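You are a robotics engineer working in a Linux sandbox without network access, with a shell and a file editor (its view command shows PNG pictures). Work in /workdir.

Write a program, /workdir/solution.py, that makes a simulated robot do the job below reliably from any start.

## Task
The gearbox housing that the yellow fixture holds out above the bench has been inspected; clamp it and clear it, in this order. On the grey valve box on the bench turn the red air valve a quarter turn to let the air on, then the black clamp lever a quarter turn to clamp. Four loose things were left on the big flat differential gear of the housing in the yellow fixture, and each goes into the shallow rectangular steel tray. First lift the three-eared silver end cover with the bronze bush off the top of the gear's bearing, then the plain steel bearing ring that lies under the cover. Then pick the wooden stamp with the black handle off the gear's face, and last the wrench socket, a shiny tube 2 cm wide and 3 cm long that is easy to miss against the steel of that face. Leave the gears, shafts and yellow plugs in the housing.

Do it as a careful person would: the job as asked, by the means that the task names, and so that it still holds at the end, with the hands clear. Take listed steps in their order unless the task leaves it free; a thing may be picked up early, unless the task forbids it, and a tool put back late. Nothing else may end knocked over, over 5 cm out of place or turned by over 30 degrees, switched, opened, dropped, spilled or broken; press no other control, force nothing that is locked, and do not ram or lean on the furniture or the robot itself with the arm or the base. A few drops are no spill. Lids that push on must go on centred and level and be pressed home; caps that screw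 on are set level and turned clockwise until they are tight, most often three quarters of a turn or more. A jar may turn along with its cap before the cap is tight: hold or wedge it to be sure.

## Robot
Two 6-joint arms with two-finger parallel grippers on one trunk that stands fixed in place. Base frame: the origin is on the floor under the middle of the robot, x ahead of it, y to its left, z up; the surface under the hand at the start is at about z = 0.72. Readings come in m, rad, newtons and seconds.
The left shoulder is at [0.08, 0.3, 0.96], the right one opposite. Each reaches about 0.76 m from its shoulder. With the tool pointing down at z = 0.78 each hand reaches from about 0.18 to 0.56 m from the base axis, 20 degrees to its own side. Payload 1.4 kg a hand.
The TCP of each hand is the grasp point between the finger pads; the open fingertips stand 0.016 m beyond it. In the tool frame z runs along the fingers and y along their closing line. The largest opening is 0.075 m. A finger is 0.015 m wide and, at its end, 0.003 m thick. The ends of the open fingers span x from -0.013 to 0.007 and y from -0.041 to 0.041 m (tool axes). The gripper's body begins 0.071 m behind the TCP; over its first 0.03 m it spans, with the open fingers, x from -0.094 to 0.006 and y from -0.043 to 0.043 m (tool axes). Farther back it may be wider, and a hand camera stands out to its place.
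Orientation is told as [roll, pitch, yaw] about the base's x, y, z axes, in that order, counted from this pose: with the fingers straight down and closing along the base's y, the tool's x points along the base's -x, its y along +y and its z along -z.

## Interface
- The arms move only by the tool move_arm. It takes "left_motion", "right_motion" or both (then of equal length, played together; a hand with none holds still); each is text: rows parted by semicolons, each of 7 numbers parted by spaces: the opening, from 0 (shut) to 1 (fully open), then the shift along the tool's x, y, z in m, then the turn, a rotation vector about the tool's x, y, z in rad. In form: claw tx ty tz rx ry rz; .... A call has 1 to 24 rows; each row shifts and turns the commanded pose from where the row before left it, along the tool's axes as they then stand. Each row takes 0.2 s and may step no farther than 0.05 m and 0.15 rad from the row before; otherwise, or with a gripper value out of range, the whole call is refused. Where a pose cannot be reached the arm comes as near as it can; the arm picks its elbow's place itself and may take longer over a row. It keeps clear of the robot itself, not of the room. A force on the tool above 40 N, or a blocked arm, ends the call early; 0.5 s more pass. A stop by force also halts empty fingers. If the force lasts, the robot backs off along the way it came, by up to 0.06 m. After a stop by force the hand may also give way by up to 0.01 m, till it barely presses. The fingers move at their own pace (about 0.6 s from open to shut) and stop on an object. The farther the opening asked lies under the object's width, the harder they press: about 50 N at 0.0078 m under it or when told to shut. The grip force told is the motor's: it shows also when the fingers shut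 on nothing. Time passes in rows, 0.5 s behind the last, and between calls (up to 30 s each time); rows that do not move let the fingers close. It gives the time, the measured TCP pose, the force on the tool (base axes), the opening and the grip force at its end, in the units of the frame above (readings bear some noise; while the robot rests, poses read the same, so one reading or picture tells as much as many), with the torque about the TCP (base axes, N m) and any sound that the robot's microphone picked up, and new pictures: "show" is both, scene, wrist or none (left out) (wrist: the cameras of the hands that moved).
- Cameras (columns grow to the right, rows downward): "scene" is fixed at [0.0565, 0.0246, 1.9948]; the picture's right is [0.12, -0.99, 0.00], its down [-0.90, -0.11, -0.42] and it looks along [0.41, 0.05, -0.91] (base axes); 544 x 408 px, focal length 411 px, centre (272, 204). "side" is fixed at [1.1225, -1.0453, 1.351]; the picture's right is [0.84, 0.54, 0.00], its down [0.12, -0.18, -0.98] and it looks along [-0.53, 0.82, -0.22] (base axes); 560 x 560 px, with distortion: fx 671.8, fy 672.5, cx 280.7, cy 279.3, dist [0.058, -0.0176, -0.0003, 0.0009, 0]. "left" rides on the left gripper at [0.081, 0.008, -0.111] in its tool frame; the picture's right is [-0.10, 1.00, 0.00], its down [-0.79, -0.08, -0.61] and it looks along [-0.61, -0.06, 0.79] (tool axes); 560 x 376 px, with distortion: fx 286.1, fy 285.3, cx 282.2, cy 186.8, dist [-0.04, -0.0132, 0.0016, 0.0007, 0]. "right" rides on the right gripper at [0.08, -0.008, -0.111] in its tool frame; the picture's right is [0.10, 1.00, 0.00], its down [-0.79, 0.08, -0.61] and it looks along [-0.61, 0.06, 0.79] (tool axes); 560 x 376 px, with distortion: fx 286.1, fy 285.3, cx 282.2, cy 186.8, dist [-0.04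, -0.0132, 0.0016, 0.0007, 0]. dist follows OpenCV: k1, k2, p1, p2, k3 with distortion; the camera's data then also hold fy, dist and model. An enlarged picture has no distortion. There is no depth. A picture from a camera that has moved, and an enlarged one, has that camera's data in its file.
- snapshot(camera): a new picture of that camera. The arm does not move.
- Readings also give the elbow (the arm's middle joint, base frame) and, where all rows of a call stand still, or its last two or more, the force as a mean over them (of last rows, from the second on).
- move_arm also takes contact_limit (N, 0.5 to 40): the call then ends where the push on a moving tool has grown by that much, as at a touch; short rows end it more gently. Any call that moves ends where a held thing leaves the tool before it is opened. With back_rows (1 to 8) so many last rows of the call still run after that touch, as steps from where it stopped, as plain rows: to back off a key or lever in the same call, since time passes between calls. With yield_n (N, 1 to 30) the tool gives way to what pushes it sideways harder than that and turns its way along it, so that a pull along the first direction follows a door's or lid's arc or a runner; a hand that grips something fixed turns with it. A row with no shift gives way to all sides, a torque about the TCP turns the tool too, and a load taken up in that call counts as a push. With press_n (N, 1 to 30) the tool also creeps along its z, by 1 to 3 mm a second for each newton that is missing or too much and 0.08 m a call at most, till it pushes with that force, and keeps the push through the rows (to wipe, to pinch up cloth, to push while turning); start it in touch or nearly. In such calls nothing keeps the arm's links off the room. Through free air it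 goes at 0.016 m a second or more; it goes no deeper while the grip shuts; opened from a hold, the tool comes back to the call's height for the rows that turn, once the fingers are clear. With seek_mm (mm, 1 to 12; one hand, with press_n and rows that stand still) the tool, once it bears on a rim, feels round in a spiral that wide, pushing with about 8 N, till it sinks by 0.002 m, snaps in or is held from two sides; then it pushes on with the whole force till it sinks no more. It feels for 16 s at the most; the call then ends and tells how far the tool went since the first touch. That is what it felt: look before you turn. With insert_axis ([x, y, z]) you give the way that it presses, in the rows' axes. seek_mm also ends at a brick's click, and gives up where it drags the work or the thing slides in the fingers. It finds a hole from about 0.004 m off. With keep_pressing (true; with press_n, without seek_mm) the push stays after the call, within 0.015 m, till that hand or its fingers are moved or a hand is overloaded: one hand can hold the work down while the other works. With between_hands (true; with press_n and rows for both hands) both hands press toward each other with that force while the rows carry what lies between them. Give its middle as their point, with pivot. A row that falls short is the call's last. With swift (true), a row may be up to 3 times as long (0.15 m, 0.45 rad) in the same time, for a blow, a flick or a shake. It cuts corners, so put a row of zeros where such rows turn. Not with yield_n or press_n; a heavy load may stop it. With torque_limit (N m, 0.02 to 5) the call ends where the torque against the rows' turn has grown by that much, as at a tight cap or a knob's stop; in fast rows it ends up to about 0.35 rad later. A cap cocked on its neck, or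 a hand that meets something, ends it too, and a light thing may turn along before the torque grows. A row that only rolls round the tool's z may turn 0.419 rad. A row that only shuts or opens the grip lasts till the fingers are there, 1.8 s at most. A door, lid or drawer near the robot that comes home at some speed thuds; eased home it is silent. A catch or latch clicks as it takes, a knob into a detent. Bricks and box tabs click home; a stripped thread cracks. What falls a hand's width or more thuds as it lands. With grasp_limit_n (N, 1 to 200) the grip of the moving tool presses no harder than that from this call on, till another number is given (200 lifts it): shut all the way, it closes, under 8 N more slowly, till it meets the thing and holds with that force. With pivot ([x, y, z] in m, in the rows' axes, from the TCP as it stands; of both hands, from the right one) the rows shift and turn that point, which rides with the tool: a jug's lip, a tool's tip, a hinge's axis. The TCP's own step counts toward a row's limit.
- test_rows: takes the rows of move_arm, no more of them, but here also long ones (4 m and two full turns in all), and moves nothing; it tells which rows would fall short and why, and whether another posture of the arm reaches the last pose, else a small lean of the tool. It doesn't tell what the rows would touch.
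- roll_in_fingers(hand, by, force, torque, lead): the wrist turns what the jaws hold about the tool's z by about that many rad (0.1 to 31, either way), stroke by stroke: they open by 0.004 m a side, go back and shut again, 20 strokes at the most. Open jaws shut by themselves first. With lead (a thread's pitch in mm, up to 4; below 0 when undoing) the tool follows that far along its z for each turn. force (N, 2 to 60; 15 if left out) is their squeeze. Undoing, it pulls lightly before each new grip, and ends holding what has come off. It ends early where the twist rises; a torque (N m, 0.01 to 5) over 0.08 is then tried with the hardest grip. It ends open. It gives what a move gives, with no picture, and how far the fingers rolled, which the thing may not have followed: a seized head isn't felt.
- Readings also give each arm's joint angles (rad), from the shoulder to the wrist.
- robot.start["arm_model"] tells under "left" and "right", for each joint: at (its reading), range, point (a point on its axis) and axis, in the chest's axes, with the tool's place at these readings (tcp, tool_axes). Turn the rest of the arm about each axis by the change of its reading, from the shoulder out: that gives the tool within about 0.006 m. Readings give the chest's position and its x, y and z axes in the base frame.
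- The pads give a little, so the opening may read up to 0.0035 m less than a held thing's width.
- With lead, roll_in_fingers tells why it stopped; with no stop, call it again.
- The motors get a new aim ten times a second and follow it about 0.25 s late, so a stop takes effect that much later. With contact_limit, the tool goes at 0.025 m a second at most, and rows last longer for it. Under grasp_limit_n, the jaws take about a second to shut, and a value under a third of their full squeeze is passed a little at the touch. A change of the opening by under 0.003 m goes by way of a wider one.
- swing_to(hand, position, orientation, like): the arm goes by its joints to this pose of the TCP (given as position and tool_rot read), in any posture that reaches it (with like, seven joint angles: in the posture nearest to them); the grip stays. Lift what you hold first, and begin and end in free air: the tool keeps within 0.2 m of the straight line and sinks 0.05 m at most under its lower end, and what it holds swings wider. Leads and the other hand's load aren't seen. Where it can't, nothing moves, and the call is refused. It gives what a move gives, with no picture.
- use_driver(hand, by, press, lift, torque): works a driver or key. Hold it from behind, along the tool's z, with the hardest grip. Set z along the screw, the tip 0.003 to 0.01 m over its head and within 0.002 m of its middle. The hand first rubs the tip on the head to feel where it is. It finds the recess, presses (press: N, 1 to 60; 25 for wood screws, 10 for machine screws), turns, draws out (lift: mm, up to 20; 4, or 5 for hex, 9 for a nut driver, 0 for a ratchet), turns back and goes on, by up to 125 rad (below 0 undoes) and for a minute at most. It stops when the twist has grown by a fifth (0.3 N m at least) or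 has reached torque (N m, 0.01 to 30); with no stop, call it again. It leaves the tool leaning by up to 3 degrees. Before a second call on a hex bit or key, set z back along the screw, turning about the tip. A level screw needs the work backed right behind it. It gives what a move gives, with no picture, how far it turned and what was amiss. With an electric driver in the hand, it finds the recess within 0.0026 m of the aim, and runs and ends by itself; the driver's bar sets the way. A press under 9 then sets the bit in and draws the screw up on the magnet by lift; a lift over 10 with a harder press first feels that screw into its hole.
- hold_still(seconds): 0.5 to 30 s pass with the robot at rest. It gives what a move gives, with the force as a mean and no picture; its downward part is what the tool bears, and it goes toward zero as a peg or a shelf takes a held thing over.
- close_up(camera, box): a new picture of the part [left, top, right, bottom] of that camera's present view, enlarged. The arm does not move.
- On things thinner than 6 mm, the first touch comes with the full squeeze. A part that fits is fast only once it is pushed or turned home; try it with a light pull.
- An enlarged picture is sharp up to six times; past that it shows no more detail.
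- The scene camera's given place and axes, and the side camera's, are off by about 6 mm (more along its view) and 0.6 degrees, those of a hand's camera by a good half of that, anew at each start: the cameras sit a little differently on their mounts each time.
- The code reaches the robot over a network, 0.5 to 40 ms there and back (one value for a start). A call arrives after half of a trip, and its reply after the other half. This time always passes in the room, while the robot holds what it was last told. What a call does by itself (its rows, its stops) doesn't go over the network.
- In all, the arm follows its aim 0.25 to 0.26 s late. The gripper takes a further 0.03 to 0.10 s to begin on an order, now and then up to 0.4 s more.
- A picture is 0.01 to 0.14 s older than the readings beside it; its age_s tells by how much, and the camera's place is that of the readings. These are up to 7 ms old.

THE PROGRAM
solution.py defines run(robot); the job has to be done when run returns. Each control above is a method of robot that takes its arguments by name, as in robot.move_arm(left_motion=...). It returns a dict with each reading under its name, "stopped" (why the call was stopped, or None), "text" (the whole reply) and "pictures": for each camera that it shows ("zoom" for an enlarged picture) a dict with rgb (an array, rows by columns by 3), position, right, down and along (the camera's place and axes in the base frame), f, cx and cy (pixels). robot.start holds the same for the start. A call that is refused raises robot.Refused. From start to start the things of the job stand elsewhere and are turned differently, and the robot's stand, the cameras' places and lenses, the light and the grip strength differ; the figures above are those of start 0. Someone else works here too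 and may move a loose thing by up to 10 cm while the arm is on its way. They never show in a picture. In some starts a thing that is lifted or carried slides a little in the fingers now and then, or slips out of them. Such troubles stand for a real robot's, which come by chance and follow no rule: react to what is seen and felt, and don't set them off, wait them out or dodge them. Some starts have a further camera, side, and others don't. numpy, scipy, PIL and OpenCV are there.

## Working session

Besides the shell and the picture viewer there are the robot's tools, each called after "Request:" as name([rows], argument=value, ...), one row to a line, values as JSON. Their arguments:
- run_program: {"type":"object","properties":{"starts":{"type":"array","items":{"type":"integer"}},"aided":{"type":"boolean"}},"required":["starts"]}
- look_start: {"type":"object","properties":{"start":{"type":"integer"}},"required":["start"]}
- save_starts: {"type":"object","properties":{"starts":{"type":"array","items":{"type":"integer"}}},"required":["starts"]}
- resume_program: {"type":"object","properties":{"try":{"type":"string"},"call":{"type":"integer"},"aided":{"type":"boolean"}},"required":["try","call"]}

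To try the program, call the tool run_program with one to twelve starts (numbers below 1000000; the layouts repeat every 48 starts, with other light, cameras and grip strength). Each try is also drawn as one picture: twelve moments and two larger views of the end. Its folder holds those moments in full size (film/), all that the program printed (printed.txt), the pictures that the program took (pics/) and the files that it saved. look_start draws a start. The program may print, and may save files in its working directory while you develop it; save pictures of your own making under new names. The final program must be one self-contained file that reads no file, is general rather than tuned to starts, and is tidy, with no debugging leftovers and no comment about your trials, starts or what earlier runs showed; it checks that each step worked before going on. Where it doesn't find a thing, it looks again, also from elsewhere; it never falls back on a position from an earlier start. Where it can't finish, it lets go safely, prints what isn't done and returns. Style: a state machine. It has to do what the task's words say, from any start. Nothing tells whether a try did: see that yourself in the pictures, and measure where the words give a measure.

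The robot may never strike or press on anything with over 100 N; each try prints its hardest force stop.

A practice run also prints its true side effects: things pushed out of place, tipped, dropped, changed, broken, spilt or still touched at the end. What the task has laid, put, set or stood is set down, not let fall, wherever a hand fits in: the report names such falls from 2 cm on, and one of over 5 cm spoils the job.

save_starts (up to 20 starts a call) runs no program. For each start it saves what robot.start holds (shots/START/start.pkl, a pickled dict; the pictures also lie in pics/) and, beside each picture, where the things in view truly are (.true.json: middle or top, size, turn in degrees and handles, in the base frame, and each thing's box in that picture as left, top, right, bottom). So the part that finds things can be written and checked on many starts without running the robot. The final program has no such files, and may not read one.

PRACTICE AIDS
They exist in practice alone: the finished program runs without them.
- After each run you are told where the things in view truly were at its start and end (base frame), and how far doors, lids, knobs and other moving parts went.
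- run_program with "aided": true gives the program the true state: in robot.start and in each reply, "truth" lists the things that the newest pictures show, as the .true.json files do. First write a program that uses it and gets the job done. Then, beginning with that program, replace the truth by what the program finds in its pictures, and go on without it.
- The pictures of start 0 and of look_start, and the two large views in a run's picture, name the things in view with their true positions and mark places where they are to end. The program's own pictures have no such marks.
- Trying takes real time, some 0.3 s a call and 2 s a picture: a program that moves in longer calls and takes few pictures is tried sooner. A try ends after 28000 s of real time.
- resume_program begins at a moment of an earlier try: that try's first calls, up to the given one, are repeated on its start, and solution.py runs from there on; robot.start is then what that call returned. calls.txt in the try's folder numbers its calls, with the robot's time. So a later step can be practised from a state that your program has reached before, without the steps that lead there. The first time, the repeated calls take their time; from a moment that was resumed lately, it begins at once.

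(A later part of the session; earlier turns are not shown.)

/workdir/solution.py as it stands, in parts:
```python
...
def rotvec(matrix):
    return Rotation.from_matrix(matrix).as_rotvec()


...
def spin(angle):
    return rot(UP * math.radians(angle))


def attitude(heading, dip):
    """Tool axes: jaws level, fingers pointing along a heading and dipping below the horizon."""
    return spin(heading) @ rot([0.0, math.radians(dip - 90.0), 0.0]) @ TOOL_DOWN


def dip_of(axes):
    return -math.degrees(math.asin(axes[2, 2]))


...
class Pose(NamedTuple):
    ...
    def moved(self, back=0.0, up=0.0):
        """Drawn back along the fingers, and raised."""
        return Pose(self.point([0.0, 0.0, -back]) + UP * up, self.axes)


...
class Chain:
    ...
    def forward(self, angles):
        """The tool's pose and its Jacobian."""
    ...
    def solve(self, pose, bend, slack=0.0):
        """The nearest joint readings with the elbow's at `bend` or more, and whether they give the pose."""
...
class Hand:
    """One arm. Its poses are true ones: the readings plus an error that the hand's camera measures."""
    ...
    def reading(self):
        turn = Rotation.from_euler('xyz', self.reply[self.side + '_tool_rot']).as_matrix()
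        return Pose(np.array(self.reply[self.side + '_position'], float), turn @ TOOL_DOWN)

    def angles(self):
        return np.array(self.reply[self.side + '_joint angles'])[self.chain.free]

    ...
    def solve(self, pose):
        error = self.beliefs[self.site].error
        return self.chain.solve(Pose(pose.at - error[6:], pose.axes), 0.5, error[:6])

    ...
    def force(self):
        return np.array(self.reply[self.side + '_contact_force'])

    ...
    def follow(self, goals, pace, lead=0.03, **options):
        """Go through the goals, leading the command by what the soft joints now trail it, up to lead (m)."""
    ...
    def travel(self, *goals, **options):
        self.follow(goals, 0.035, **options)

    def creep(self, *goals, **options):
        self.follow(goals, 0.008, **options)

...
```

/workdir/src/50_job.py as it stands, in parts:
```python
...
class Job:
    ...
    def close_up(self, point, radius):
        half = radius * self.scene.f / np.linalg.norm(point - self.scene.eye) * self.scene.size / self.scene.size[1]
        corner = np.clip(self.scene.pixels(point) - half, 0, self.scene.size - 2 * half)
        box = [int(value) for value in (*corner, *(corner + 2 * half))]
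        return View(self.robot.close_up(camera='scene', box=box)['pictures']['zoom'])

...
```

```bash
cd /workdir; cat runs/026_start4/exp.txt | cut -c1-150 | head -100
```

```text
   5.1 start      q   6.07  86.12  35.12 | err   0.51   0.12   0.73 | tau   0.20  -1.04  -0.96 | d   -0.8    1.3   -6.9   0.7   1.2  -0.3 
   8.5 start      q  27.67  47.10  26.41 | err  -0.76   1.20  -0.00 | tau   2.24   3.04   2.33 | d   -2.4    1.5   -1.8   0.2   0.4   0.1 
   9.6 hold       q  27.67  47.10  26.41 | err  -0.69   1.01   0.11 | tau   1.24   1.94   1.58 | d   -2.7    1.0   -1.5   0.2   0.4  -0.0 
  10.6 hold       q  27.79  47.10  26.41 | err  -0.67   0.96   0.15 | tau   0.27   1.46   1.51 | d   -2.7    1.0   -1.4   0.2   0.4  -0.0 
  11.6 hold       q  27.79  46.98  26.41 | err  -0.64   0.91   0.17 | tau   0.88   1.81   1.62 | d   -2.8    0.7   -1.4   0.2   0.4  -0.0 
  12.7 hold       q  27.79  46.98  26.41 | err  -0.72   1.09   0.01 | tau   0.83   1.67   1.48 | d   -2.8    0.7   -1.4   0.1   0.4   0.0 
  13.4 j3 +1      q  28.07  46.52  26.81 | err  -0.55   0.79  -0.68 | tau   1.03   1.53   1.21 | d   -0.8    0.6    2.0  -0.3  -0.3   0.1 
  14.1 j3 +1      q  28.30  46.01  27.79 | err  -0.04  -0.35  -0.20 | tau   0.45   1.30   1.22 | d    0.4    0.7    3.9  -0.4  -0.4  -0.0 
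  14.9 j3 +1      q  28.30  46.01  28.71 | err  -0.12  -0.13  -0.47 | tau   0.62   0.78   0.56 | d    0.2    0.0    4.1  -0.4  -0.6   0.1 
  15.6 j3 +1      q  28.19  46.18  29.28 | err  -0.17  -0.02  -0.74 | tau  -0.79  -1.12  -0.88 | d    1.0    0.5    4.7  -0.5  -0.8   0.1 
  16.4 j3 +1      q  28.42  45.72  31.11 | err  -0.04  -0.34  -0.12 | tau   0.45   1.62   1.61 | d    0.3    0.6    3.4  -0.3  -0.4   0.1 
  17.2 j3 +1      q  28.48  45.89  32.20 | err   0.01  -0.11  -0.14 | tau   2.43   3.85   3.17 | d    0.9    0.8    1.2  -0.1  -0.2   0.2 
  17.9 j3 +1      q  28.42  45.78  32.77 | err   0.06  -0.51  -0.27 | tau  -1.26  -2.14  -1.81 | d    0.1   -1.0    4.3  -0.3  -0.6   0.0 
  18.7 j3 -1      q  28.59  45.38  33.00 | err   0.14  -0.61   0.75 | tau   0.56   1.41   1.33 | d   -0.9    0.5    0.4   0.3   0.2   0.1 
  19.4 j3 -1      q  28.30  46.29  31.28 | err  -0.19   0.32   0.01 | tau  -1.89  -2.47  -1.85 | d   -0.9    0.1   -0.6   0.1   0.1  -0.0 
  20.2 j3 -1      q  28.42  46.18  30.83 | err   0.06  -0.05   0.68 | tau  -0.21  -0.34  -0.26 | d   -0.9    0.5   -2.7   0.4   0.6   0.1 
  20.9 j3 -1      q  28.42  46.29  29.51 | err   0.03   0.08   0.37 | tau   0.06   0.02   0.02 | d   -0.3    0.5   -2.3   0.2   0.5   0.1 
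  21.8 j3 -1      q  28.48  45.89  28.71 | err   0.07  -0.26   0.58 | tau  -1.12  -2.40  -2.15 | d   -0.2    1.2   -0.9   0.1   0.4   0.1 
  22.5 j3 -1      q  28.42  46.52  27.27 | err   0.01   0.32   0.14 | tau  -0.88  -1.71  -1.47 | d   -0.0    0.0   -3.2   0.2   0.4   0.2 
  23.2 j3 -1      q  28.48  46.29  26.81 | err   0.03   0.31   0.50 | tau   0.16   0.17   0.14 | d   -0.7   -0.2   -4.7   0.4   0.8   0.1 
  24.2 j3 -1      q  28.42  46.52  25.21 | err  -0.06   0.49  -0.08 | tau  -1.09  -2.23  -1.91 | d    0.1   -0.1   -2.9   0.1   0.4   0.2 
  24.9 j3 -1      q  28.71  45.72  25.32 | err   0.34  -0.51   1.18 | tau   1.74   2.95   2.49 | d   -0.3    0.4   -4.1   0.4   0.9   0.1 
  25.6 j3 -1      q  28.48  46.41  23.49 | err   0.14   0.14   0.41 | tau   0.34   0.67   0.57 | d   -0.2   -0.8   -4.2   0.3   0.7   0.1 
  27.0 j3 +5      q  28.30  46.70  27.39 | err  -0.05   0.59  -0.78 | tau  -0.55  -1.33  -1.23 | d    0.9   -1.0   -1.0  -0.2  -0.2  -0.0 
  28.0 hold       q  28.42  46.70  27.39 | err  -0.04   0.60  -0.80 | tau  -0.27  -0.80  -0.78 | d    1.0   -1.0   -1.1  -0.2  -0.2  -0.0 
  29.0 hold       q  28.42  46.70  27.39 | err  -0.04   0.60  -0.80 | tau  -0.88  -1.02  -0.73 | d    1.0   -1.0   -1.1  -0.2  -0.2  -0.0 
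  32.6 hold       q  28.30  46.70  27.39 | err  -0.11   0.73  -0.87 | tau   0.06  -0.53  -0.62 | d    0.9   -0.9   -1.2  -0.2  -0.2  -0.0 
  33.9 j3 -5      q  28.48  46.18  23.89 | err  -0.04   0.40   0.50 | tau  -0.28  -0.23  -0.08 | d   -0.9   -0.4   -4.8   0.4   0.8  -0.0 
  34.9 hold       q  28.48  46.18  23.89 | err   0.08   0.12   0.71 | tau   0.14   0.64   0.66 | d   -0.8   -0.4   -4.7   0.4   0.8   0.1 
  36.0 hold       q  28.48  46.18  23.89 | err   0.08   0.11   0.74 | tau   0.94   0.93   0.60 | d   -0.9   -0.4   -4.6   0.4   0.8   0.1 
  39.5 hold       q  28.48  46.18  23.89 | err   0.11  -0.01   0.81 | tau   0.27   0.55   0.50 | d   -0.9   -0.4   -4.4   0.4   0.8   0.1 
  40.9 j3 +3      q  28.42  46.18  25.90 | err   0.04  -0.06  -0.16 | tau  -0.16   0.01   0.08 | d   -0.0   -0.7    0.8  -0.2  -0.1  -0.0 
  41.9 hold       q  28.42  46.18  25.90 | err   0.02  -0.01  -0.20 | tau  -0.04   0.14   0.17 | d   -0.0   -0.7    0.7  -0.2  -0.1  -0.0 
  42.9 hold       q  28.42  46.18  25.90 | err   0.04  -0.06  -0.16 | tau  -0.59  -0.21   0.04 | d   -0.0   -0.7    0.8  -0.2  -0.1  -0.0 
  46.4 hold       q  28.42  46.18  25.90 | err   0.04  -0.06  -0.16 | tau  -0.24   0.06   0.17 | d   -0.0   -0.7    0.8  -0.2  -0.1  -0.0 
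  47.8 j3 -3      q  28.42  46.41  23.38 | err  -0.14   0.51   0.09 | tau   0.10   0.75   0.78 | d   -0.9   -0.7   -3.0   0.2   0.4  -0.1 
  48.8 hold       q  28.42  46.41  23.38 | err  -0.14   0.46   0.14 | tau  -0.30  -0.21  -0.06 | d   -0.7   -0.2   -2.8   0.2   0.4   0.0 
  49.9 hold       q  28.42  46.41  23.38 | err  -0.14   0.46   0.14 | tau  -0.00  -0.05  -0.04 | d   -0.7   -0.2   -2.8   0.2   0.4   0.0 
  53.4 hold       q  28.42  46.41  23.38 | err  -0.14   0.46   0.14 | tau  -0.41  -0.33  -0.15 | d   -0.7   -0.2   -2.8   0.2   0.4   0.1 
  54.7 j3 +8      q  28.42  46.70  30.60 | err  -0.04   0.61  -0.61 | tau   2.07   2.83   2.15 | d    0.9   -0.6   -2.0   0.0  -0.1   0.0 
  55.8 hold       q  28.30  46.81  30.60 | err  -0.18   0.89  -0.86 | tau   0.25   0.32   0.22 | d    0.9   -0.5   -1.8  -0.0  -0.2   0.0 
  56.8 hold       q  28.30  46.81  30.60 | err  -0.18   0.89  -0.86 | tau   0.63   0.59   0.36 | d    0.9   -0.5   -1.8  -0.0  -0.2   0.0 
  60.3 hold       q  28.30  46.81  30.60 | err  -0.19   0.88  -0.84 | tau   0.15   0.12   0.06 | d    0.8   -0.5   -1.7  -0.0  -0.2   0.0 
  61.7 j3 -8      q  28.19  47.21  22.69 | err  -0.28   1.09  -0.41 | tau  -1.59  -2.21  -1.63 | d   -0.1   -0.3   -4.2   0.1   0.4   0.0 
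  62.7 hold       q  28.19  47.21  22.69 | err  -0.38   1.37  -0.64 | tau  -0.85  -1.43  -1.15 | d   -0.1   -0.3   -4.4   0.1   0.3   0.1 
  63.7 hold       q  28.19  47.21  22.69 | err  -0.38   1.37  -0.64 | tau  -0.49  -1.15  -1.00 | d   -0.1   -0.3   -4.4   0.1   0.3   0.1 
  67.2 hold       q  28.19  47.21  22.69 | err  -0.40   1.42  -0.67 | tau  -0.27  -0.79  -0.71 | d   -0.1   -0.3   -4.5   0.1   0.3   0.1 
  68.8 j3 +3      q  28.42  46.41  26.30 | err  -0.03   0.23   0.18 | tau   1.89   2.81   2.22 | d   -0.2    0.2   -2.2   0.2   0.3   0.2 
  69.8 hold       q  28.30  46.41  26.18 | err  -0.13   0.40  -0.00 | tau   0.77   0.78   0.49 | d   -0.5   -0.1   -1.8   0.1   0.2   0.1 
  70.8 hold       q  28.30  46.41  26.18 | err  -0.13   0.40  -0.00 | tau   0.30   0.39   0.28 | d   -0.5   -0.1   -1.8   0.1   0.2   0.1 
  74.4 hold       q  28.30  46.41  26.18 | err  -0.14   0.42  -0.01 | tau   0.44   0.60   0.46 | d   -0.4    0.1   -1.8   0.1   0.2   0.1 
  75.1 j2 +1      q  28.02  48.01  25.50 | err  -0.39   0.86  -0.68 | tau  -1.35  -3.07  -2.68 | d    0.3    1.0   -0.1  -0.1  -0.2   0.3 
  75.9 j2 +1      q  28.07  48.47  25.73 | err  -0.38   0.40  -0.55 | tau  -1.52  -2.33  -1.82 | d   -0.3    0.6    2.8  -0.3  -0.4   0.1 
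  76.8 j2 +1      q  28.19  49.50  25.90 | err  -0.21   0.33  -0.16 | tau  -1.46  -2.33  -1.81 | d   -1.0   -0.4    0.2   0.0  -0.1   0.1 
  77.5 j2 +1      q  28.07  50.59  25.78 | err  -0.28   0.42  -0.37 | tau  -1.06  -1.12  -0.71 | d   -1.0   -0.6    1.0  -0.1  -0.2  -0.0 
  78.3 j2 +1      q  27.90  52.08  25.38 | err  -0.47   1.00  -0.74 | tau  -1.44  -2.00  -1.44 | d   -0.0    1.0   -0.4  -0.0  -0.2   0.2 
  79.0 j2 +1      q  28.07  51.68  26.41 | err  -0.31  -0.38   0.18 | tau  -0.89  -0.76  -0.41 | d   -0.9    1.4    5.5  -0.2  -0.5   0.2 
  79.8 j2 +1      q  28.02  53.23  26.18 | err  -0.46   0.07   0.08 | tau  -1.20  -2.03  -1.55 | d   -1.2    1.6    3.8  -0.1  -0.3   0.2 
  80.5 j2 -1      q  28.07  52.83  26.18 | err  -0.34   0.80  -0.06 | tau   0.91   1.76   1.44 | d   -0.7    1.4   -2.6   0.3   0.2   0.2 
  81.3 j2 -1      q  28.30  51.39  26.18 | err  -0.13   0.38  -0.06 | tau  -1.33  -1.99  -1.46 | d   -0.2    0.5   -1.5   0.2   0.1   0.1 
  82.0 j2 -1      q  28.30  51.39  26.01 | err  -0.10   1.21  -0.20 | tau  -0.13  -1.05  -1.02 | d   -0.8   -0.9   -7.7   0.5   0.7   0.2 
  82.8 j2 -1      q  28.42  49.90  26.41 | err  -0.04   0.83   0.09 | tau  -0.02  -0.20  -0.18 | d    0.0    0.5   -6.4   0.4   0.8   0.1 
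  83.5 j2 -1      q  28.71  47.90  26.81 | err   0.16  -0.10   0.50 | tau   0.67   0.32   0.07 | d   -0.1    0.1   -2.8   0.2   0.5   0.1 
  84.3 j2 -1      q  28.59  47.73  26.01 | err   0.16   0.59  -0.17 | tau   1.74   2.39   1.78 | d    1.4   -0.1   -5.6   0.2   0.6   0.3 
  85.1 j2 -1      q  28.82  46.58  26.18 | err   0.43   0.34   0.12 | tau   2.09   2.33   1.61 | d    1.2   -1.7   -7.5   0.4   0.8   0.1 
  85.8 j2 -1      q  28.82  45.21  26.41 | err   0.36   0.25   0.14 | tau   0.04  -1.05  -1.18 | d    0.6   -2.1   -6.1   0.3   0.7   0.0 
  86.6 j2 -1      q  28.82  44.29  26.53 | err   0.38   0.26   0.19 | tau  -0.14  -0.99  -1.03 | d    1.8   -0.5   -6.6   0.3   0.8   0.2 
  87.3 j2 -1      q  28.88  42.91  26.30 | err   0.26   0.14  -0.06 | tau  -0.93  -2.11  -1.94 | d    0.9   -1.5   -3.5   0.1   0.4   0.1 
  88.6 j2 +5      q  28.30  48.19  25.73 | err  -0.09   0.06  -0.50 | tau  -0.63  -1.02  -0.83 | d    0.7    0.2    2.4  -0.3  -0.4   0.2 
  89.7 hold       q  28.30  48.19  25.73 | err  -0.13   0.17  -0.57 | tau  -0.30  -0.65  -0.59 | d    0.7    0.2    2.2  -0.3  -0.4   0.2 
  90.7 hold       q  28.30  48.30  25.73 | err  -0.12   0.18  -0.59 | tau  -0.46  -0.96  -0.85 | d    0.8    0.2    2.1  -0.3  -0.4   0.2 
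  94.2 hold       q  28.30  48.30  25.73 | err  -0.03  -0.03  -0.36 | tau  -0.66  -0.94  -0.74 | d    0.8    0.3    1.9  -0.2  -0.4   0.2 
  95.6 j2 -5      q  28.82  42.97  26.30 | err   0.43  -0.16   0.19 | tau   1.10   1.98   1.73 | d    1.8   -0.5   -3.8   0.1   0.5   0.1 
  96.6 hold       q  28.82  42.97  26.30 | err   0.38  -0.11   0.13 | tau   0.77   1.13   0.93 | d    1.7   -0.5   -3.5   0.1   0.4   0.1 
  97.6 hold       q  28.82  42.97  26.30 | err   0.38  -0.11   0.13 | tau   1.42   1.61   1.16 | d    1.7   -0.5   -3.5   0.1   0.4   0.1 
 101.2 hold       q  28.82  42.97  26.30 | err   0.42  -0.19   0.18 | tau   0.40   0.93   0.89 | d    1.8   -0.4   -3.4   0.1   0.4   0.1 
 102.5 j2 +3      q  28.19  46.93  25.38 | err  -0.09   0.44  -0.55 | tau  -1.37  -1.93  -1.49 | d    0.5   -0.5   -0.4  -0.2  -0.1   0.0 
 103.5 hold       q  28.19  46.93  25.38 | err  -0.12   0.56  -0.64 | tau  -0.63  -0.99  -0.80 | d    0.6   -0.5   -0.7  -0.2  -0.1   0.0 
 104.5 hold       q  28.19  46.93  25.38 | err  -0.19   0.74  -0.80 | tau  -0.19  -0.70  -0.69 | d    0.6   -0.5   -0.7  -0.2  -0.2   0.1 
 108.1 hold       q  28.19  46.93  25.38 | err  -0.23   0.85  -0.87 | tau  -0.05  -0.54  -0.58 | d    0.6   -0.5   -0.9  -0.2  -0.2  -0.0 
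 109.6 j2 -3      q  28.59  44.00  26.13 | err   0.19   0.85  -0.18 | tau   2.28   3.31   2.64 | d    1.1   -1.9   -7.8   0.4   0.8  -0.1 
 110.7 hold       q  28.59  43.77  26.13 | err   0.15   0.72  -0.12 | tau   1.80   1.91   1.32 | d    1.2   -1.1   -6.6   0.4   0.7  -0.1 
 111.7 hold       q  28.59  43.77  26.13 | err   0.17   0.65  -0.08 | tau   1.25   1.27   0.84 | d    1.2   -1.1   -6.5   0.4   0.7  -0.1 
 115.2 hold       q  28.59  43.72  26.13 | err   0.13   0.71  -0.15 | tau   1.28   1.33   0.91 | d    1.1   -1.1   -6.2   0.3   0.6   0.0 
 116.6 j2 +8      q  28.30  51.11  26.13 | err  -0.29   0.22  -0.26 | tau   0.09   0.85   0.87 | d   -0.1    1.1    2.1  -0.1  -0.3   0.1 
 117.6 hold       q  28.19  51.11  26.13 | err  -0.27   0.15  -0.20 | tau  -0.00   0.55   0.57 | d   -0.5    0.6    2.3  -0.1  -0.3   0.0 
 118.6 hold       q  28.19  51.11  26.13 | err  -0.29   0.20  -0.23 | tau  -0.09   0.45   0.52 | d   -0.5    0.6    2.2  -0.1  -0.3   0.0 
 122.2 hold       q  28.30  51.11  26.13 | err  -0.26   0.16  -0.22 | tau  -0.30   0.43   0.59 | d   -0.4    0.6    2.2  -0.1  -0.3   0.0 
 123.5 j2 -8      q  28.59  44.40  25.78 | err   0.16   1.46  -0.47 | tau   2.06   2.60   1.94 | d    1.8   -2.2  -11.1   0.6   1.0   0.0 
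 124.5 hold       q  28.59  44.40  25.78 | err   0.15   1.41  -0.47 | tau   1.01   0.88   0.51 | d    1.8   -2.0  -10.6   0.5   0.9   0.0 
 125.6 hold       q  28.59  44.40  25.78 | err   0.21   1.20  -0.32 | tau   1.20   1.03   0.58 | d    1.8   -1.9  -10.2   0.5   0.9   0.0 
 129.1 hold       q  28.59  44.40  25.78 | err   0.25   1.04  -0.19 | tau   0.93   0.92   0.59 | d    1.7   -1.8   -9.8   0.5   0.9   0.0 
 130.4 j2 +3      q  27.90  47.38  25.10 | err  -0.55   1.41  -1.17 | tau   0.98   1.29   0.93 | d   -0.3   -0.5   -0.9  -0.2  -0.2  -0.1 
 131.5 hold       q  27.90  47.38  25.10 | err  -0.58   1.46  -1.18 | tau  -0.27  -0.64  -0.60 | d   -0.2   -0.2   -0.9  -0.2  -0.2  -0.0 
 132.5 hold       q  27.90  47.38  25.10 | err  -0.58   1.46  -1.18 | tau  -0.28  -0.62  -0.54 | d   -0.2   -0.2   -0.9  -0.2  -0.2  -0.0 
 136.0 hold       q  27.90  47.38  25.10 | err  -0.45   1.17  -0.90 | tau  -0.18  -0.43  -0.41 | d   -0.2   -0.2   -1.0  -0.2  -0.1  -0.0 
 136.8 j1 +1      q  28.07  47.38  25.32 | err  -1.40   1.33  -0.95 | tau  -0.87  -1.39  -1.13 | d   -3.3    2.7    7.3  -0.6  -0.8  -0.0 
 137.6 j1 +1      q  29.62  47.10  25.61 | err  -0.92   1.04  -0.66 | tau   1.01   1.81   1.50 | d   -2.4    1.1    3.7  -0.3  -0.4  -0.0 
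 138.3 j1 +1      q  30.71  46.58  26.01 | err  -0.64   0.34  -0.09 | tau  -0.14  -0.01   0.06 | d   -3.0    0.0    4.2  -0.1  -0.4  -0.1 
 139.1 j1 +1      q  31.63  46.52  25.90 | err  -0.82   0.43  -0.30 | tau   0.99   2.08   1.84 | d   -2.5    1.2    6.3  -0.4  -0.6   0.0 
```

```bash
cd /workdir; cat > exp/e_joint2.py <<'EOF'

def run(robot):
    np.set_printoptions(suppress=True, linewidth=220, precision=1)
    h = Hand(robot, 'left'); ch = h.chain
    out = open('exp.txt', 'w')
    def log(tag):
        q = h.angles(); J = ch.forward(q)[1]; r = h.reading()
        d = np.r_[r.at - h.command.at, rotvec(r.axes @ h.command.axes.T)]
        f = lambda a, fm='%6.2f': ' '.join(fm % x for x in a)
        print('%6.1f' % h.reply['time_s'], '%-6s' % tag, 'q', f(np.degrees(q[1:4])), '| err', f(np.degrees(np.linalg.solve(J, d))[1:4]), '| F', f(h.force(), '%5.1f'), '| d', f(d[:3] * 1000, '%6.1f'), f(np.degrees(d[3:]), '%5.1f'), 'cmddip %.1f' % dip_of(h.command.axes), h.reply['stopped'] or '', file=out)
    R = spin(-35); base = np.array([0.06, 0.3, 0])
    h.site = 'gear'; h.beliefs['gear'].error = np.r_[np.radians([0.2, -0.7, -0.4, -2.8, -0.4, 2.8]), R @ [-0.0182, -0.0028, -0.0031]]
    grip = Pose(base + R @ (np.array([0.6792, 0.2892, 1.2339]) - base), attitude(11 - 35, 6))
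    h.travel(Pose(base + R @ [0.3, 0, 1.0], attitude(-35, 50)), Pose(base + R @ [0.39, 0, 1.27], attitude(-35, 30))); log('up')
    for back in (0.09, 0.055, 0.034):
        h.follow([grip.moved(back, back / 3)], back / 4); log('app')
    for k in range(5):
        h.creep(grip.moved(0.018, 0.006)); log('18')
        h.creep(grip); log('grip')
        h.reply = robot.hold_still(seconds=1); log('hold')
        h.creep(grip.moved(0.05, 0.017)); log('back')
        h.reply = robot.hold_still(seconds=1); log('hold')
        h.creep(grip.moved(0.034, 0.011)); log('34')
    out.close()
EOF
cat src/10*.py src/20*.py src/30*.py src/40*.py exp/e_joint2.py > solution.py; python -m py_compile solution.py
```

```text
(no output)
```

Request:
run_program(starts=[4], aided=true)

```text
start 4: the program ran to its end; ended at 57 s after 34 calls; force stops 0; side effects: none; picture: runs/027_start4/film.png
truly, at the start (base frame, m): red air valve middle [0.63, -0.096, 0.794], turned to 0.0 degrees (shut 0.0, open 90.0); black clamp lever middle [0.646, -0.205, 0.794], turned to 90.0 degrees (shut 0.0, open 90.0); bearing end cover middle [0.68, 0.296, 1.227], turned -90.0 degrees; steel drip tray middle [0.426, -0.122, 0.732], turned -46.0 degrees; bearing outer ring middle [0.677, 0.299, 1.209], turned -90.0 degrees; inspection stamp middle [0.608, 0.258, 1.195], turned -59.0 degrees; socket middle [0.615, 0.34, 1.175], turned -90.0 degrees; taper roller bearing middle [0.61, 0.28, 0.735], turned -60.0 degrees; taper roller bearing middle [0.61, 0.36, 0.735], turned -90.0 degrees; taper roller bearing middle [0.61, 0.2, 0.735], turned -30.0 degrees; blue parts tray middle [0.66, 0.24, 0.729], turned -90.0 degrees; taper roller bearing middle [0.61, 0.12, 0.735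], turned 0.0 degrees; differential gear middle [0.677, 0.299, 1.111], turned -39.0 degrees; gauge power key middle [0.678, -0.58, 0.855], slid to -0.0 (shut 0.0, open 0.002); short-pinion output shaft middle [0.732, 0.185, 1.082], turned -22.0 degrees; plugs drawer middle [0.436, -0.02, 0.597], slid to 0.0 (shut 0.0, open 0.36)
truly, at the end (base frame, m): red air valve middle [0.63, -0.096, 0.794], turned to 0.0 degrees (shut 0.0, open 90.0); black clamp lever middle [0.646, -0.205, 0.794], turned to 90.0 degrees (shut 0.0, open 90.0); bearing end cover middle [0.68, 0.296, 1.227], turned -90.0 degrees; steel drip tray middle [0.426, -0.122, 0.732], turned -46.0 degrees; bearing outer ring middle [0.677, 0.299, 1.209], turned -90.0 degrees; inspection stamp middle [0.608, 0.258, 1.195], turned -59.0 degrees; socket middle [0.615, 0.34, 1.175], turned -90.0 degrees; yellow dust plug middle [0.793, 0.103, 1.151], turned -66.0 degrees; short-pinion output shaft middle [0.732, 0.185, 1.082], turned -22.0 degrees; bronze bush middle [0.68, 0.296, 1.238], slid to 0.0 (shut 0.0, open 0.011); gauge power key middle [0.678, -0.58, 0.855], slid to -0.0 (shut 0.0, open 0.002); plugs drawer middle [0.436, -0.02, 0.597], slid to 0.0 (shut 0.0, open 0.36); differential gear middle [0.677, 0.299, 1.111], turned -39.0 degrees; gauge plunger middle [0.69, -0.58, 0.801], slid to -0.0 (shut 0.0, open 0.037); gearbox housing middle [0.756, 0.268, 1.061], turned -39.0 degrees; gauge lifting lever middle [0.695, -0.624, 0.858], turned to -0.0 degrees (shut 0.0, open 60.0)
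truly, parts that move: red air valve turns from 0 (shut) to 90 (open) degrees: 0 at the start, 0 to 0 on the way, 0 at the end; black clamp lever turns from 0 (shut) to 90 (open) degrees: 90 at the start, 90 to 90 on the way, 90 at the end; gauge power key slides from 0 (shut) to 2 (open) mm: -0 at the start, -0 to -0 on the way, -0 at the end; plugs drawer slides from 0 (shut) to 360 (open) mm: 0 at the start, 0 to 0 on the way, 0 at the end; bronze bush slides from 0 (shut) to 11 (open) mm: 0 at the start, 0 to 0 on the way, 0 at the end; gauge plunger slides from 0 (shut) to 37 (open) mm: -0 at the start, -0 to -0 on the way, -0 at the end; gauge lifting lever turns from 0 (shut) to 60 (open) degrees: -0 at the start, -0 to -0 on the way, -0 at the end
```

```bash
cd /workdir; cat runs/027_start4/exp.txt | cut -c1-170 | head -100
```

```text
   4.7 up     q  21.77  18.91  84.00 | err   6.49 -12.79   7.14 | F  -0.6  -1.2  -0.8 | d    0.3   -0.5   -1.1   0.2   0.9  -0.2 cmddip 33.9 
   7.0 app    q  20.40  50.71  28.07 | err   0.48  -2.22   1.65 | F   3.5  -2.8   4.8 | d   -0.4    2.2    6.0  -0.5   0.1  -0.1 cmddip 8.8 
   8.6 app    q  27.79  45.49  27.22 | err  -0.19  -0.30   0.71 | F  -5.1   3.1  -3.5 | d   -2.6   -0.1    1.4  -0.3   0.3  -0.1 cmddip 9.8 
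   9.9 app    q  34.09  36.90  29.28 | err  -0.39  -0.01   0.76 | F  -4.8   3.0  -5.2 | d   -3.1    1.0    1.2   0.0   0.3   0.1 cmddip 9.5 
  11.4 18     q  41.48  25.61  32.31 | err   0.88  -2.35   1.08 | F   5.1  -5.4   5.9 | d   -1.0   -1.1    4.1  -0.4  -0.2  -0.2 cmddip 9.4 
  13.0 grip   q  43.72  25.90  28.88 | err   0.95  -1.81   1.22 | F  -4.7   3.0  -3.1 | d   -0.2   -1.4   -1.4  -0.1   0.4  -0.1 cmddip 7.8 
  14.5 hold   q  43.72  25.78  28.99 | err   1.23  -2.48   1.55 | F   1.2  -1.3   0.8 | d   -0.1   -1.3   -0.6  -0.2   0.4  -0.1 cmddip 7.8 
  16.6 back   q  29.79  44.52  25.78 | err   0.50   1.52  -1.89 | F   0.7  -0.5  -2.2 | d    5.4   -3.5   -9.5   0.2   0.1  -0.3 cmddip 9.4 
  18.2 hold   q  29.79  44.52  26.18 | err   0.45   1.66  -1.56 | F  -1.4   2.2  -4.8 | d    4.8   -3.2  -11.3   0.5   0.4  -0.3 cmddip 9.4 
  19.4 34     q  33.92  33.17  31.23 | err  -0.01  -1.63   0.39 | F   3.7  -4.3   5.5 | d   -1.6    2.4   10.7  -0.4  -1.1  -0.0 cmddip 9.2 
  21.2 18     q  42.11  26.01  34.38 | err   1.93  -3.83   2.99 | F  -2.9   0.5  -0.7 | d   -2.4   -2.8   -3.3   0.8   0.7  -0.1 cmddip 10.9 
  22.6 grip   q  46.41  20.63  31.91 | err   3.28  -5.51   3.78 | F   3.7  -3.4   2.3 | d   -0.8   -4.6   -9.1   0.8   1.2   0.3 cmddip 7.0 
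  24.1 hold   q  46.12  20.68  31.40 | err   3.09  -5.44   3.38 | F   4.0  -2.9   1.1 | d   -0.9   -4.4   -5.9   0.5   0.8   0.3 cmddip 7.0 
  26.2 back   q  29.91  44.40  26.41 | err   1.21   1.24  -0.95 | F  -1.6   1.9  -6.2 | d    7.0   -3.8  -18.0   1.0   1.1  -0.0 cmddip 8.8 
  27.8 hold   q  29.91  43.72  26.59 | err   1.17   0.63  -0.69 | F  -1.6   1.9  -4.2 | d    6.2   -3.5  -13.8   0.7   0.8  -0.1 cmddip 8.8 
  28.9 34     q  32.09  36.78  29.39 | err  -1.00   0.60  -0.44 | F   0.8   0.3   1.3 | d   -2.1    3.4    7.1  -0.2  -0.8  -0.1 cmddip 8.6 
  30.7 18     q  41.83  25.61  33.58 | err   0.23  -1.09   0.94 | F   4.7  -3.6   4.4 | d   -2.2   -0.0    2.1   0.2  -0.0   0.0 cmddip 10.5 
  32.1 grip   q  42.63  28.02  26.87 | err  -0.71   1.38  -0.93 | F   2.6  -3.7   2.6 | d   -2.0   -1.8    0.8  -0.3  -0.1   0.0 cmddip 7.4 
  33.6 hold   q  42.63  28.02  26.87 | err  -0.50   1.03  -0.67 | F  -2.7   1.1  -1.8 | d   -1.7   -1.8    0.2  -0.3  -0.0   0.0 cmddip 7.4 
  35.8 back   q  30.48  43.37  28.19 | err   0.49   1.96  -0.62 | F  -1.4   2.6  -5.1 | d    4.6   -1.3  -17.5   1.3   1.4   0.0 cmddip 9.8 
  37.3 hold   q  30.48  42.69  28.19 | err   0.55   1.07  -0.47 | F  -1.4   2.5  -6.2 | d    4.2   -1.2  -11.8   0.8   0.9   0.0 cmddip 9.8 
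  38.4 34     q  33.80  34.32  30.71 | err  -0.05  -1.15   1.00 | F  -0.9   1.2   1.2 | d   -1.2    3.4    5.2   0.1  -0.2   0.1 cmddip 8.6 
  40.2 18     q  39.88  29.11  31.23 | err  -0.54   0.30  -0.02 | F  -2.7   1.9  -0.5 | d   -2.4    0.6    3.5   0.1  -0.3  -0.1 cmddip 9.9 
  41.6 grip   q  44.18  24.18  28.99 | err   0.09  -0.96   0.18 | F   5.9  -4.4   3.4 | d   -1.9   -0.5    5.6  -0.7  -0.5   0.2 cmddip 7.7 
  43.1 hold   q  43.89  24.52  28.82 | err  -0.20  -0.63   0.02 | F  -0.4  -1.3   1.5 | d   -2.3    0.2    6.9  -0.7  -0.6   0.3 cmddip 7.7 
  45.4 back   q  30.83  42.91  28.48 | err   0.67   0.44   0.07 | F  -7.1   6.3  -6.6 | d    3.2   -1.2  -10.3   0.8   0.9  -0.0 cmddip 10.5 
  46.9 hold   q  30.71  42.80  28.48 | err   0.71   0.23   0.17 | F  -2.3   3.0  -5.7 | d    3.0   -1.3   -9.5   0.8   0.8  -0.0 cmddip 10.5 
  48.1 34     q  32.60  37.18  29.39 | err  -0.89   0.61   0.42 | F  -2.7   2.3  -2.8 | d   -3.0    3.3    2.7   0.3  -0.0   0.0 cmddip 8.6 
  49.6 18     q  42.11  25.61  32.60 | err   0.56  -0.83   0.55 | F   4.1  -4.5   6.1 | d   -0.4   -1.5   -1.8   0.3   0.1   0.1 cmddip 9.6 
  50.9 grip   q  42.69  26.59  27.90 | err  -0.14  -0.08  -0.08 | F   3.7  -2.7   2.9 | d   -1.8   -1.2    2.5  -0.5  -0.1   0.1 cmddip 7.2 
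  52.4 hold   q  42.40  26.81  27.62 | err  -0.44   0.18  -0.45 | F  -2.2   2.2  -2.2 | d   -2.2   -0.9    5.1  -0.8  -0.4   0.0 cmddip 7.2 
  54.6 back   q  30.48  43.60  28.30 | err   0.40   1.58  -0.45 | F  -7.0   6.6  -9.4 | d    3.5   -1.6  -14.4   1.0   1.2  -0.3 cmddip 10.4 
  56.2 hold   q  30.48  43.32  28.42 | err   0.37   1.31  -0.32 | F  -3.7   4.3  -5.2 | d    3.1   -1.2  -12.5   0.9   1.0  -0.2 cmddip 10.4 
  57.3 34     q  34.21  34.21  30.48 | err   0.25  -1.03   0.92 | F   2.8  -2.0   4.1 | d   -0.7    1.0    1.6   0.3   0.0  -0.1 cmddip 8.4 
```

```bash
cd /workdir; grep -n -E " (127\.[0-9]|129\.[0-9]|114\.[0-9]|131\.[0-9])" runs/024_start4/calls.txt | cut -c1-160; tail -3 runs/024_start4/calls.txt | cut -c1-200; ls runs/024_start4/pics | tail -3; ls shots/4/pics
```

```text
78:78 114.5 s move_arm
86:86 127.8 s move_arm
87:87 129.8 s move_arm
88:88 131.5 s move_arm
98 147.5 s move_arm
99 150.3 s move_arm
100 152.1 s move_arm
089_left.png
093_left.json
093_left.png
000_left.json
000_left.png
000_left.true.json
000_right.json
000_right.png
000_right.true.json
000_scene.json
000_scene.png
000_scene.true.json
000_side.json
000_side.png
000_side.true.json
```

```bash
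cd /workdir; cat > solution.py <<'EOF'
import numpy as np, cv2
def run(robot):
    print(robot.start['text'][:900])
    for k in range(3):
        r = robot.hold_still(seconds=1.0)
        print(r['left_position'], r['left_tool_rot'], r['left_contact_force'], r['left_torque'], r['left_joint angles'])
    p = robot.snapshot(camera='side')['pictures']['side']
    q = np.array([0.56, 0.28, 1.22]) - p['position']
    u = p['cx'] + p['f'] * q @ p['right'] / (q @ p['along']); v = p['cy'] + p['f'] * q @ p['down'] / (q @ p['along'])
    z = robot.close_up(camera='side', box=[int(u - 70), int(v - 70), int(u + 70), int(v + 70)])['pictures']['zoom']
    l = robot.snapshot(camera='left')['pictures']['left']
    a = cv2.resize(z['rgb'], (560, 560)); b = np.zeros((560, 560, 3), np.uint8); b[:376] = l['rgb'][::-1, ::-1]
    cv2.imwrite('view.png', np.hstack([a, b])[..., ::-1])
EOF
```

```text
(no output)
```

Request:
resume_program(try="024_start4", call=87)

```text
start 4: the program ran to its end; ended at 134 s after 6 calls; force stops 0; side effects: none; picture: runs/028_start4/film.png
truly, at the start (base frame, m): red air valve middle [0.63, -0.096, 0.794], turned to 0.0 degrees (shut 0.0, open 90.0); black clamp lever middle [0.646, -0.205, 0.794], turned to 90.0 degrees (shut 0.0, open 90.0); bearing end cover middle [0.68, 0.296, 1.227], turned -90.0 degrees; steel drip tray middle [0.426, -0.122, 0.732], turned -46.0 degrees; bearing outer ring middle [0.677, 0.299, 1.209], turned -90.0 degrees; inspection stamp middle [0.608, 0.258, 1.195], turned -59.0 degrees; socket middle [0.615, 0.34, 1.175], turned -90.0 degrees; taper roller bearing middle [0.61, 0.28, 0.735], turned -60.0 degrees; taper roller bearing middle [0.61, 0.36, 0.735], turned -90.0 degrees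; taper roller bearing middle [0.61, 0.2, 0.735], turned -30.0 degrees; blue parts tray middle [0.66, 0.24, 0.729], turned -90.0 degrees; taper roller bearing middle [0.61, 0.12, 0.735], turned 0.0 degrees; differential gear middle [0.677, 0.299, 1.111], turned -39.0 degrees; gauge power key middle [0.678, -0.58, 0.855], slid to -0.0 (shut 0.0, open 0.002); short-pinion output shaft middle [0.732, 0.185, 1.082], turned -22.0 degrees; plugs drawer middle [0.436, -0.02, 0.597], slid to 0.0 (shut 0.0, open 0.36)
truly, at the end (base frame, m): red air valve middle [0.646, -0.08, 0.794], turned to 90.0 degrees (shut 0.0, open 90.0); black clamp lever middle [0.63, -0.221, 0.794], turned to -0.0 degrees (shut 0.0, open 90.0); bearing end cover middle [0.667, 0.292, 1.227], turned -106.0 degrees; steel drip tray middle [0.426, -0.122, 0.732], turned -46.0 degrees; bearing outer ring middle [0.677, 0.298, 1.209], turned -91.0 degrees; inspection stamp middle [0.607, 0.258, 1.195], turned -62.0 degrees; socket middle [0.615, 0.34, 1.175], turned -90.0 degrees; bronze bush middle [0.667, 0.292, 1.238], slid to 0.0 (shut 0.0, open 0.011); differential gear middle [0.677, 0.299, 1.111], turned -39.0 degrees; short-pinion output shaft middle [0.732, 0.185, 1.082], turned -22.0 degrees; wide-gear output shaft middle [0.808, 0.311, 1.079], turned -5.0 degrees; gearbox housing middle [0.756, 0.268, 1.061], turned -39.0 degrees; yellow dust plug middle [0.793, 0.103, 1.151], turned -66.0 degrees; input shaft middle [0.836, 0.223, 1.125], turned 12.0 degrees; yellow dust plug middle [0.907, 0.277, 1.151], turned -66.0 degrees; yellow clamp jaw middle [0.954, 0.17, 1.191], slid to 0.0007 (shut -0.003, open 0.04)
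truly, parts that move: red air valve turns from 0 (shut) to 90 (open) degrees: 0 at the start, 0 to 90 on the way, 90 at the end; black clamp lever turns from 0 (shut) to 90 (open) degrees: 90 at the start, -0 to 90 on the way, -0 at the end; gauge power key slides from 0 (shut) to 2 (open) mm: -0 at the start, -0 to -0 on the way, -0 at the end; plugs drawer slides from 0 (shut) to 360 (open) mm: 0 at the start, 0 to 0 on the way, 0 at the end; gauge plunger slides from 0 (shut) to 37 (open) mm: -0 at the start, -0 to -0 on the way, -0 at the end; gauge lifting lever turns from 0 (shut) to 60 (open) degrees: -0 at the start, -0 to -0 on the way, -0 at the end; bronze bush slides from 0 (shut) to 11 (open) mm: 0 at the start, 0 to 0 on the way, 0 at the end; yellow clamp jaw slides from -3 (shut) to 40 (open) mm: 0.7 at the start, 0.7 to 0.7 on the way, 0.7 at the end
time_s: 129.7
left_position: [0.6491, 0.2914, 1.2826]
left_tool_rot: [1.012, -1.552, -0.809]
left_contact_force: [-8.0, 1.0, -5.1]
left_torque: [-0.07, -0.18, 0.04]
left_grip_width: 0.0688
left_finger_force: 0.1
left_joint angles: [0.099, 0.48, 0.0, 0.766, 0.335, 1.874, -0.014]
left_elbow: [0.2003, 0.2851, 1.1931]
right_position: [0.2713, -0.5275, 0.9868]
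right_tool_rot: [0.002, -0.187, -0.885]
right_contact_force: [-1.2, 1.9, -1.0]
right_torque: [-0.08, -0.04, -0.03]
right_grip_width: 0.0749
right_finger_force: 0.0
right_joint angles: [-0.826, 0.141, 0.0, 1.63, 1.183, 1.581, 0.058]
right_elbow: [0.0959, -0.3428, 1.2226]
left joints allow a turn about the tool's z of: [1.92, -2.094]
chest position: [-0.0, 0.0001, 0.9601]
chest axes: [[1.0, 0.0, 0.0], [0.0, 1.0, 0.0], [0.0, 0.0, 1.0]]
[0.6506, 0.291, 1.2331] [0.37, -1.393, -0.167] [-11.0, 3.2, -9.7] [-0.04, -0.11, -0.01] [0.101, 0.51, 0.0, 0.777, 0.459, 1.874, -0.012]
[0.6499, 0.2912, 1.237] [0.373, -1.4, -0.171] [-9.8, 1.1, -8.0] [-0.06, -0.14, 0.02] [0.101, 0.51, 0.0, 0.766, 0.461, 1.874, -0.012]
[0.6499, 0.291, 1.2371] [0.373, -1.4, -0.171] [-10.5, 1.6, -7.1] [-0.05, -0.14, 0.03] [0.101, 0.51, 0.0, 0.766, 0.461, 1.874, -0.012]
```

View /workdir/runs/028_start4/view.png

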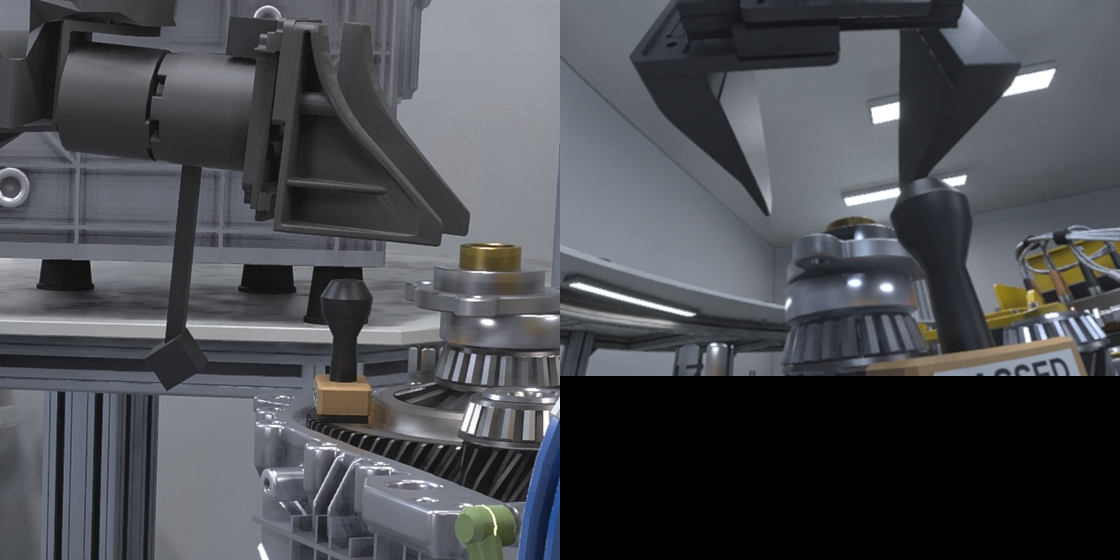

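```bash
cd /workdir; grep -n -A32 "STATE view_gear socket" runs/024_start8/log.txt | head -34 | cut -c1-210
```

```text
244:[297.1] STATE view_gear socket real 337
245-[305.7]   move [ 349.4  270.7 1270. ] dip 30 miss [-1.6  3.5  4.7] lag [ 0.4  1.8 -0.8] w 42.0 elbow 1.103
246-[305.7]   odd_spot [ 517.1  285.9 1161. ] 2.83
247-[305.7]   register gear 51 e 0.47 off [ 13.6  -3.  -36. ] [ 0.4  9.  -1. ] change [ 2.1 -3.7 -0.7] [-0.1 -0.2  0.1] q [-1.2  2.5  0.7  5.8 -1.4  0.9] [12.9 -4.1 -0.1]
248-[305.7] STATE approach socket real 345
249-[305.7]   plan_grip [ 514.5  287.5 1183.6] heading -32 dip 40 gap 6.3 local 
250-[322.2]   move [ 455.9  323.9 1271.4] dip 40 miss [-4.9 -1.5  0.9] lag [ 2.9  1.3 -6.2] w 42.0 elbow 0.382
251-[322.2]   register gear 52 e 0.45 off [ 14.6  -9.4 -38.3] [ 4.4  5.3 -7.3] change [ 3.5 -9.2 -5. ] [1.  0.2 0.3] q [-0.4  2.4  0.3  6.9 -1.5  0.5] [19.7 -6.6 -5.2]
252-[325.5]   move [ 478.7  309.7 1237.3] dip 40 miss [-4.6 -0.5  2.3] lag [ 0.1  0.5 -8.8] w 42.0 elbow 0.433
253-[325.5]   register gear 53 e 0.53 off [ 12.   -9.4 -35.9] [ 3.7  5.8 -5.7] change [0.  0.3 3.9] [-1.1 -0.1  0.7] q [-0.5  2.  -0.2  6.9 -0.6  0.4] [21.3 -8.5 -5.1]
254-[329.1]   move [ 492.4  301.2 1216.8] dip 40 miss [-13.6  -3.   -0.5] lag [-14.6  -3.  -19.6] w 42.0 elbow 0.44
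255-[329.1]   register gear 54 e 0.54 off [  6.   -9.  -35.9] [ 2.8  6.6 -6.1] change [-4.3  0.2  0.6] [-1.1  0.5 -0.8] q [-0.7  1.6 -0.5  7.5  0.3  1.1] [ 20.9 -11.5  -6.5]
256-[329.1] STATE close_in socket real 375
257-[332.6]   move [ 502.8  294.8 1201.1] dip 40 miss [-20.8  -4.3  -4. ] lag [-35.1  -6.9 -32.9] w 42.0 elbow 0.419
258-[333.7]   move [ 514.5  287.5 1183.6] dip 40 miss [0.8 2.  9.3] lag [-21.7  -2.4 -10. ] w 42.0 elbow 0.517
259-[336.5]   move [ 481.9  307.7 1232.7] dip 40 miss [ 2.5  0.2 -2.6] lag [-17.   -2.5 -21.5] w 42.0 elbow 0.447
260-[338.3]   move [ 492.4  301.2 1216.4] dip 40 miss [ 2.  -0.2 15.7] lag [-15.9  -3.6 -12.6] w 42.0 elbow 0.52
261-[338.3] STATE close_in socket real 382
262-[339.5]   move [ 502.8  294.8 1201.1] dip 40 miss [-3.  -0.4  1.7] lag [-19.6  -4.1 -18.4] w 42.0 elbow 0.489
263-[340.9]   move [ 514.5  287.5 1183.6] dip 40 miss [8.4 2.6 8.7] lag [-12.3  -1.6  -8.3] w 42.0 elbow 0.552
264-[343.6]   move [ 481.9  307.7 1232.7] dip 40 miss [-0.5 -0.5 10.2] lag [-11.6  -2.8  -5.7] w 42.0 elbow 0.469
265-[345.1]   move [ 492.4  301.2 1216.4] dip 40 miss [-7.7 -1.8 -4.7] lag [-17.9  -4.7 -19.7] w 42.0 elbow 0.438
266-[345.1] STATE close_in socket real 388
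267-[346.8]   move [ 502.8  294.8 1201.1] dip 40 miss [-10.   -0.6   4.3] lag [-28.7  -5.2 -23.4] w 42.0 elbow 0.468
268-[348.0]   move [ 514.5  287.5 1183.6] dip 40 miss [7.8 3.2 8.1] lag [-16.3  -1.3  -9.2] w 42.0 elbow 0.538
269-[350.8]   move [ 481.9  307.7 1232.7] dip 40 miss [-11.7  -5.6   1.7] lag [-25.7  -7.  -17. ] w 42.0 elbow 0.405
270-[352.5]   move [ 492.4  301.2 1216.4] dip 40 miss [8.7 5.1 7.9] lag [-16.1  -2.2 -15.2] w 42.0 elbow 0.522
271-[352.5] STATE close_in socket real 394
272-[353.9]   move [ 502.8  294.8 1201.1] dip 40 miss [-5.3 -1.6 -6.5] lag [-21.3  -3.9 -30.1] w 42.0 elbow 0.464
273-[355.4]   move [ 514.5  287.5 1183.6] dip 40 miss [9.5 1.9 9.9] lag [ -9.   -1.5 -12.8] w 42.0 elbow 0.564
274-[358.0]   move [ 481.9  307.7 1232.7] dip 40 miss [-3.9  0.3 12.1] lag [-11.8  -1.7  -8.7] w 42.0 elbow 0.473
275-[359.4]   move [ 492.4  301.2 1216.4] dip 40 miss [-6.7 -1.6 -8.3] lag [-16.8  -3.5 -26.6] w 42.0 elbow 0.428
276-[359.4] STATE close_in socket real 400
--
```

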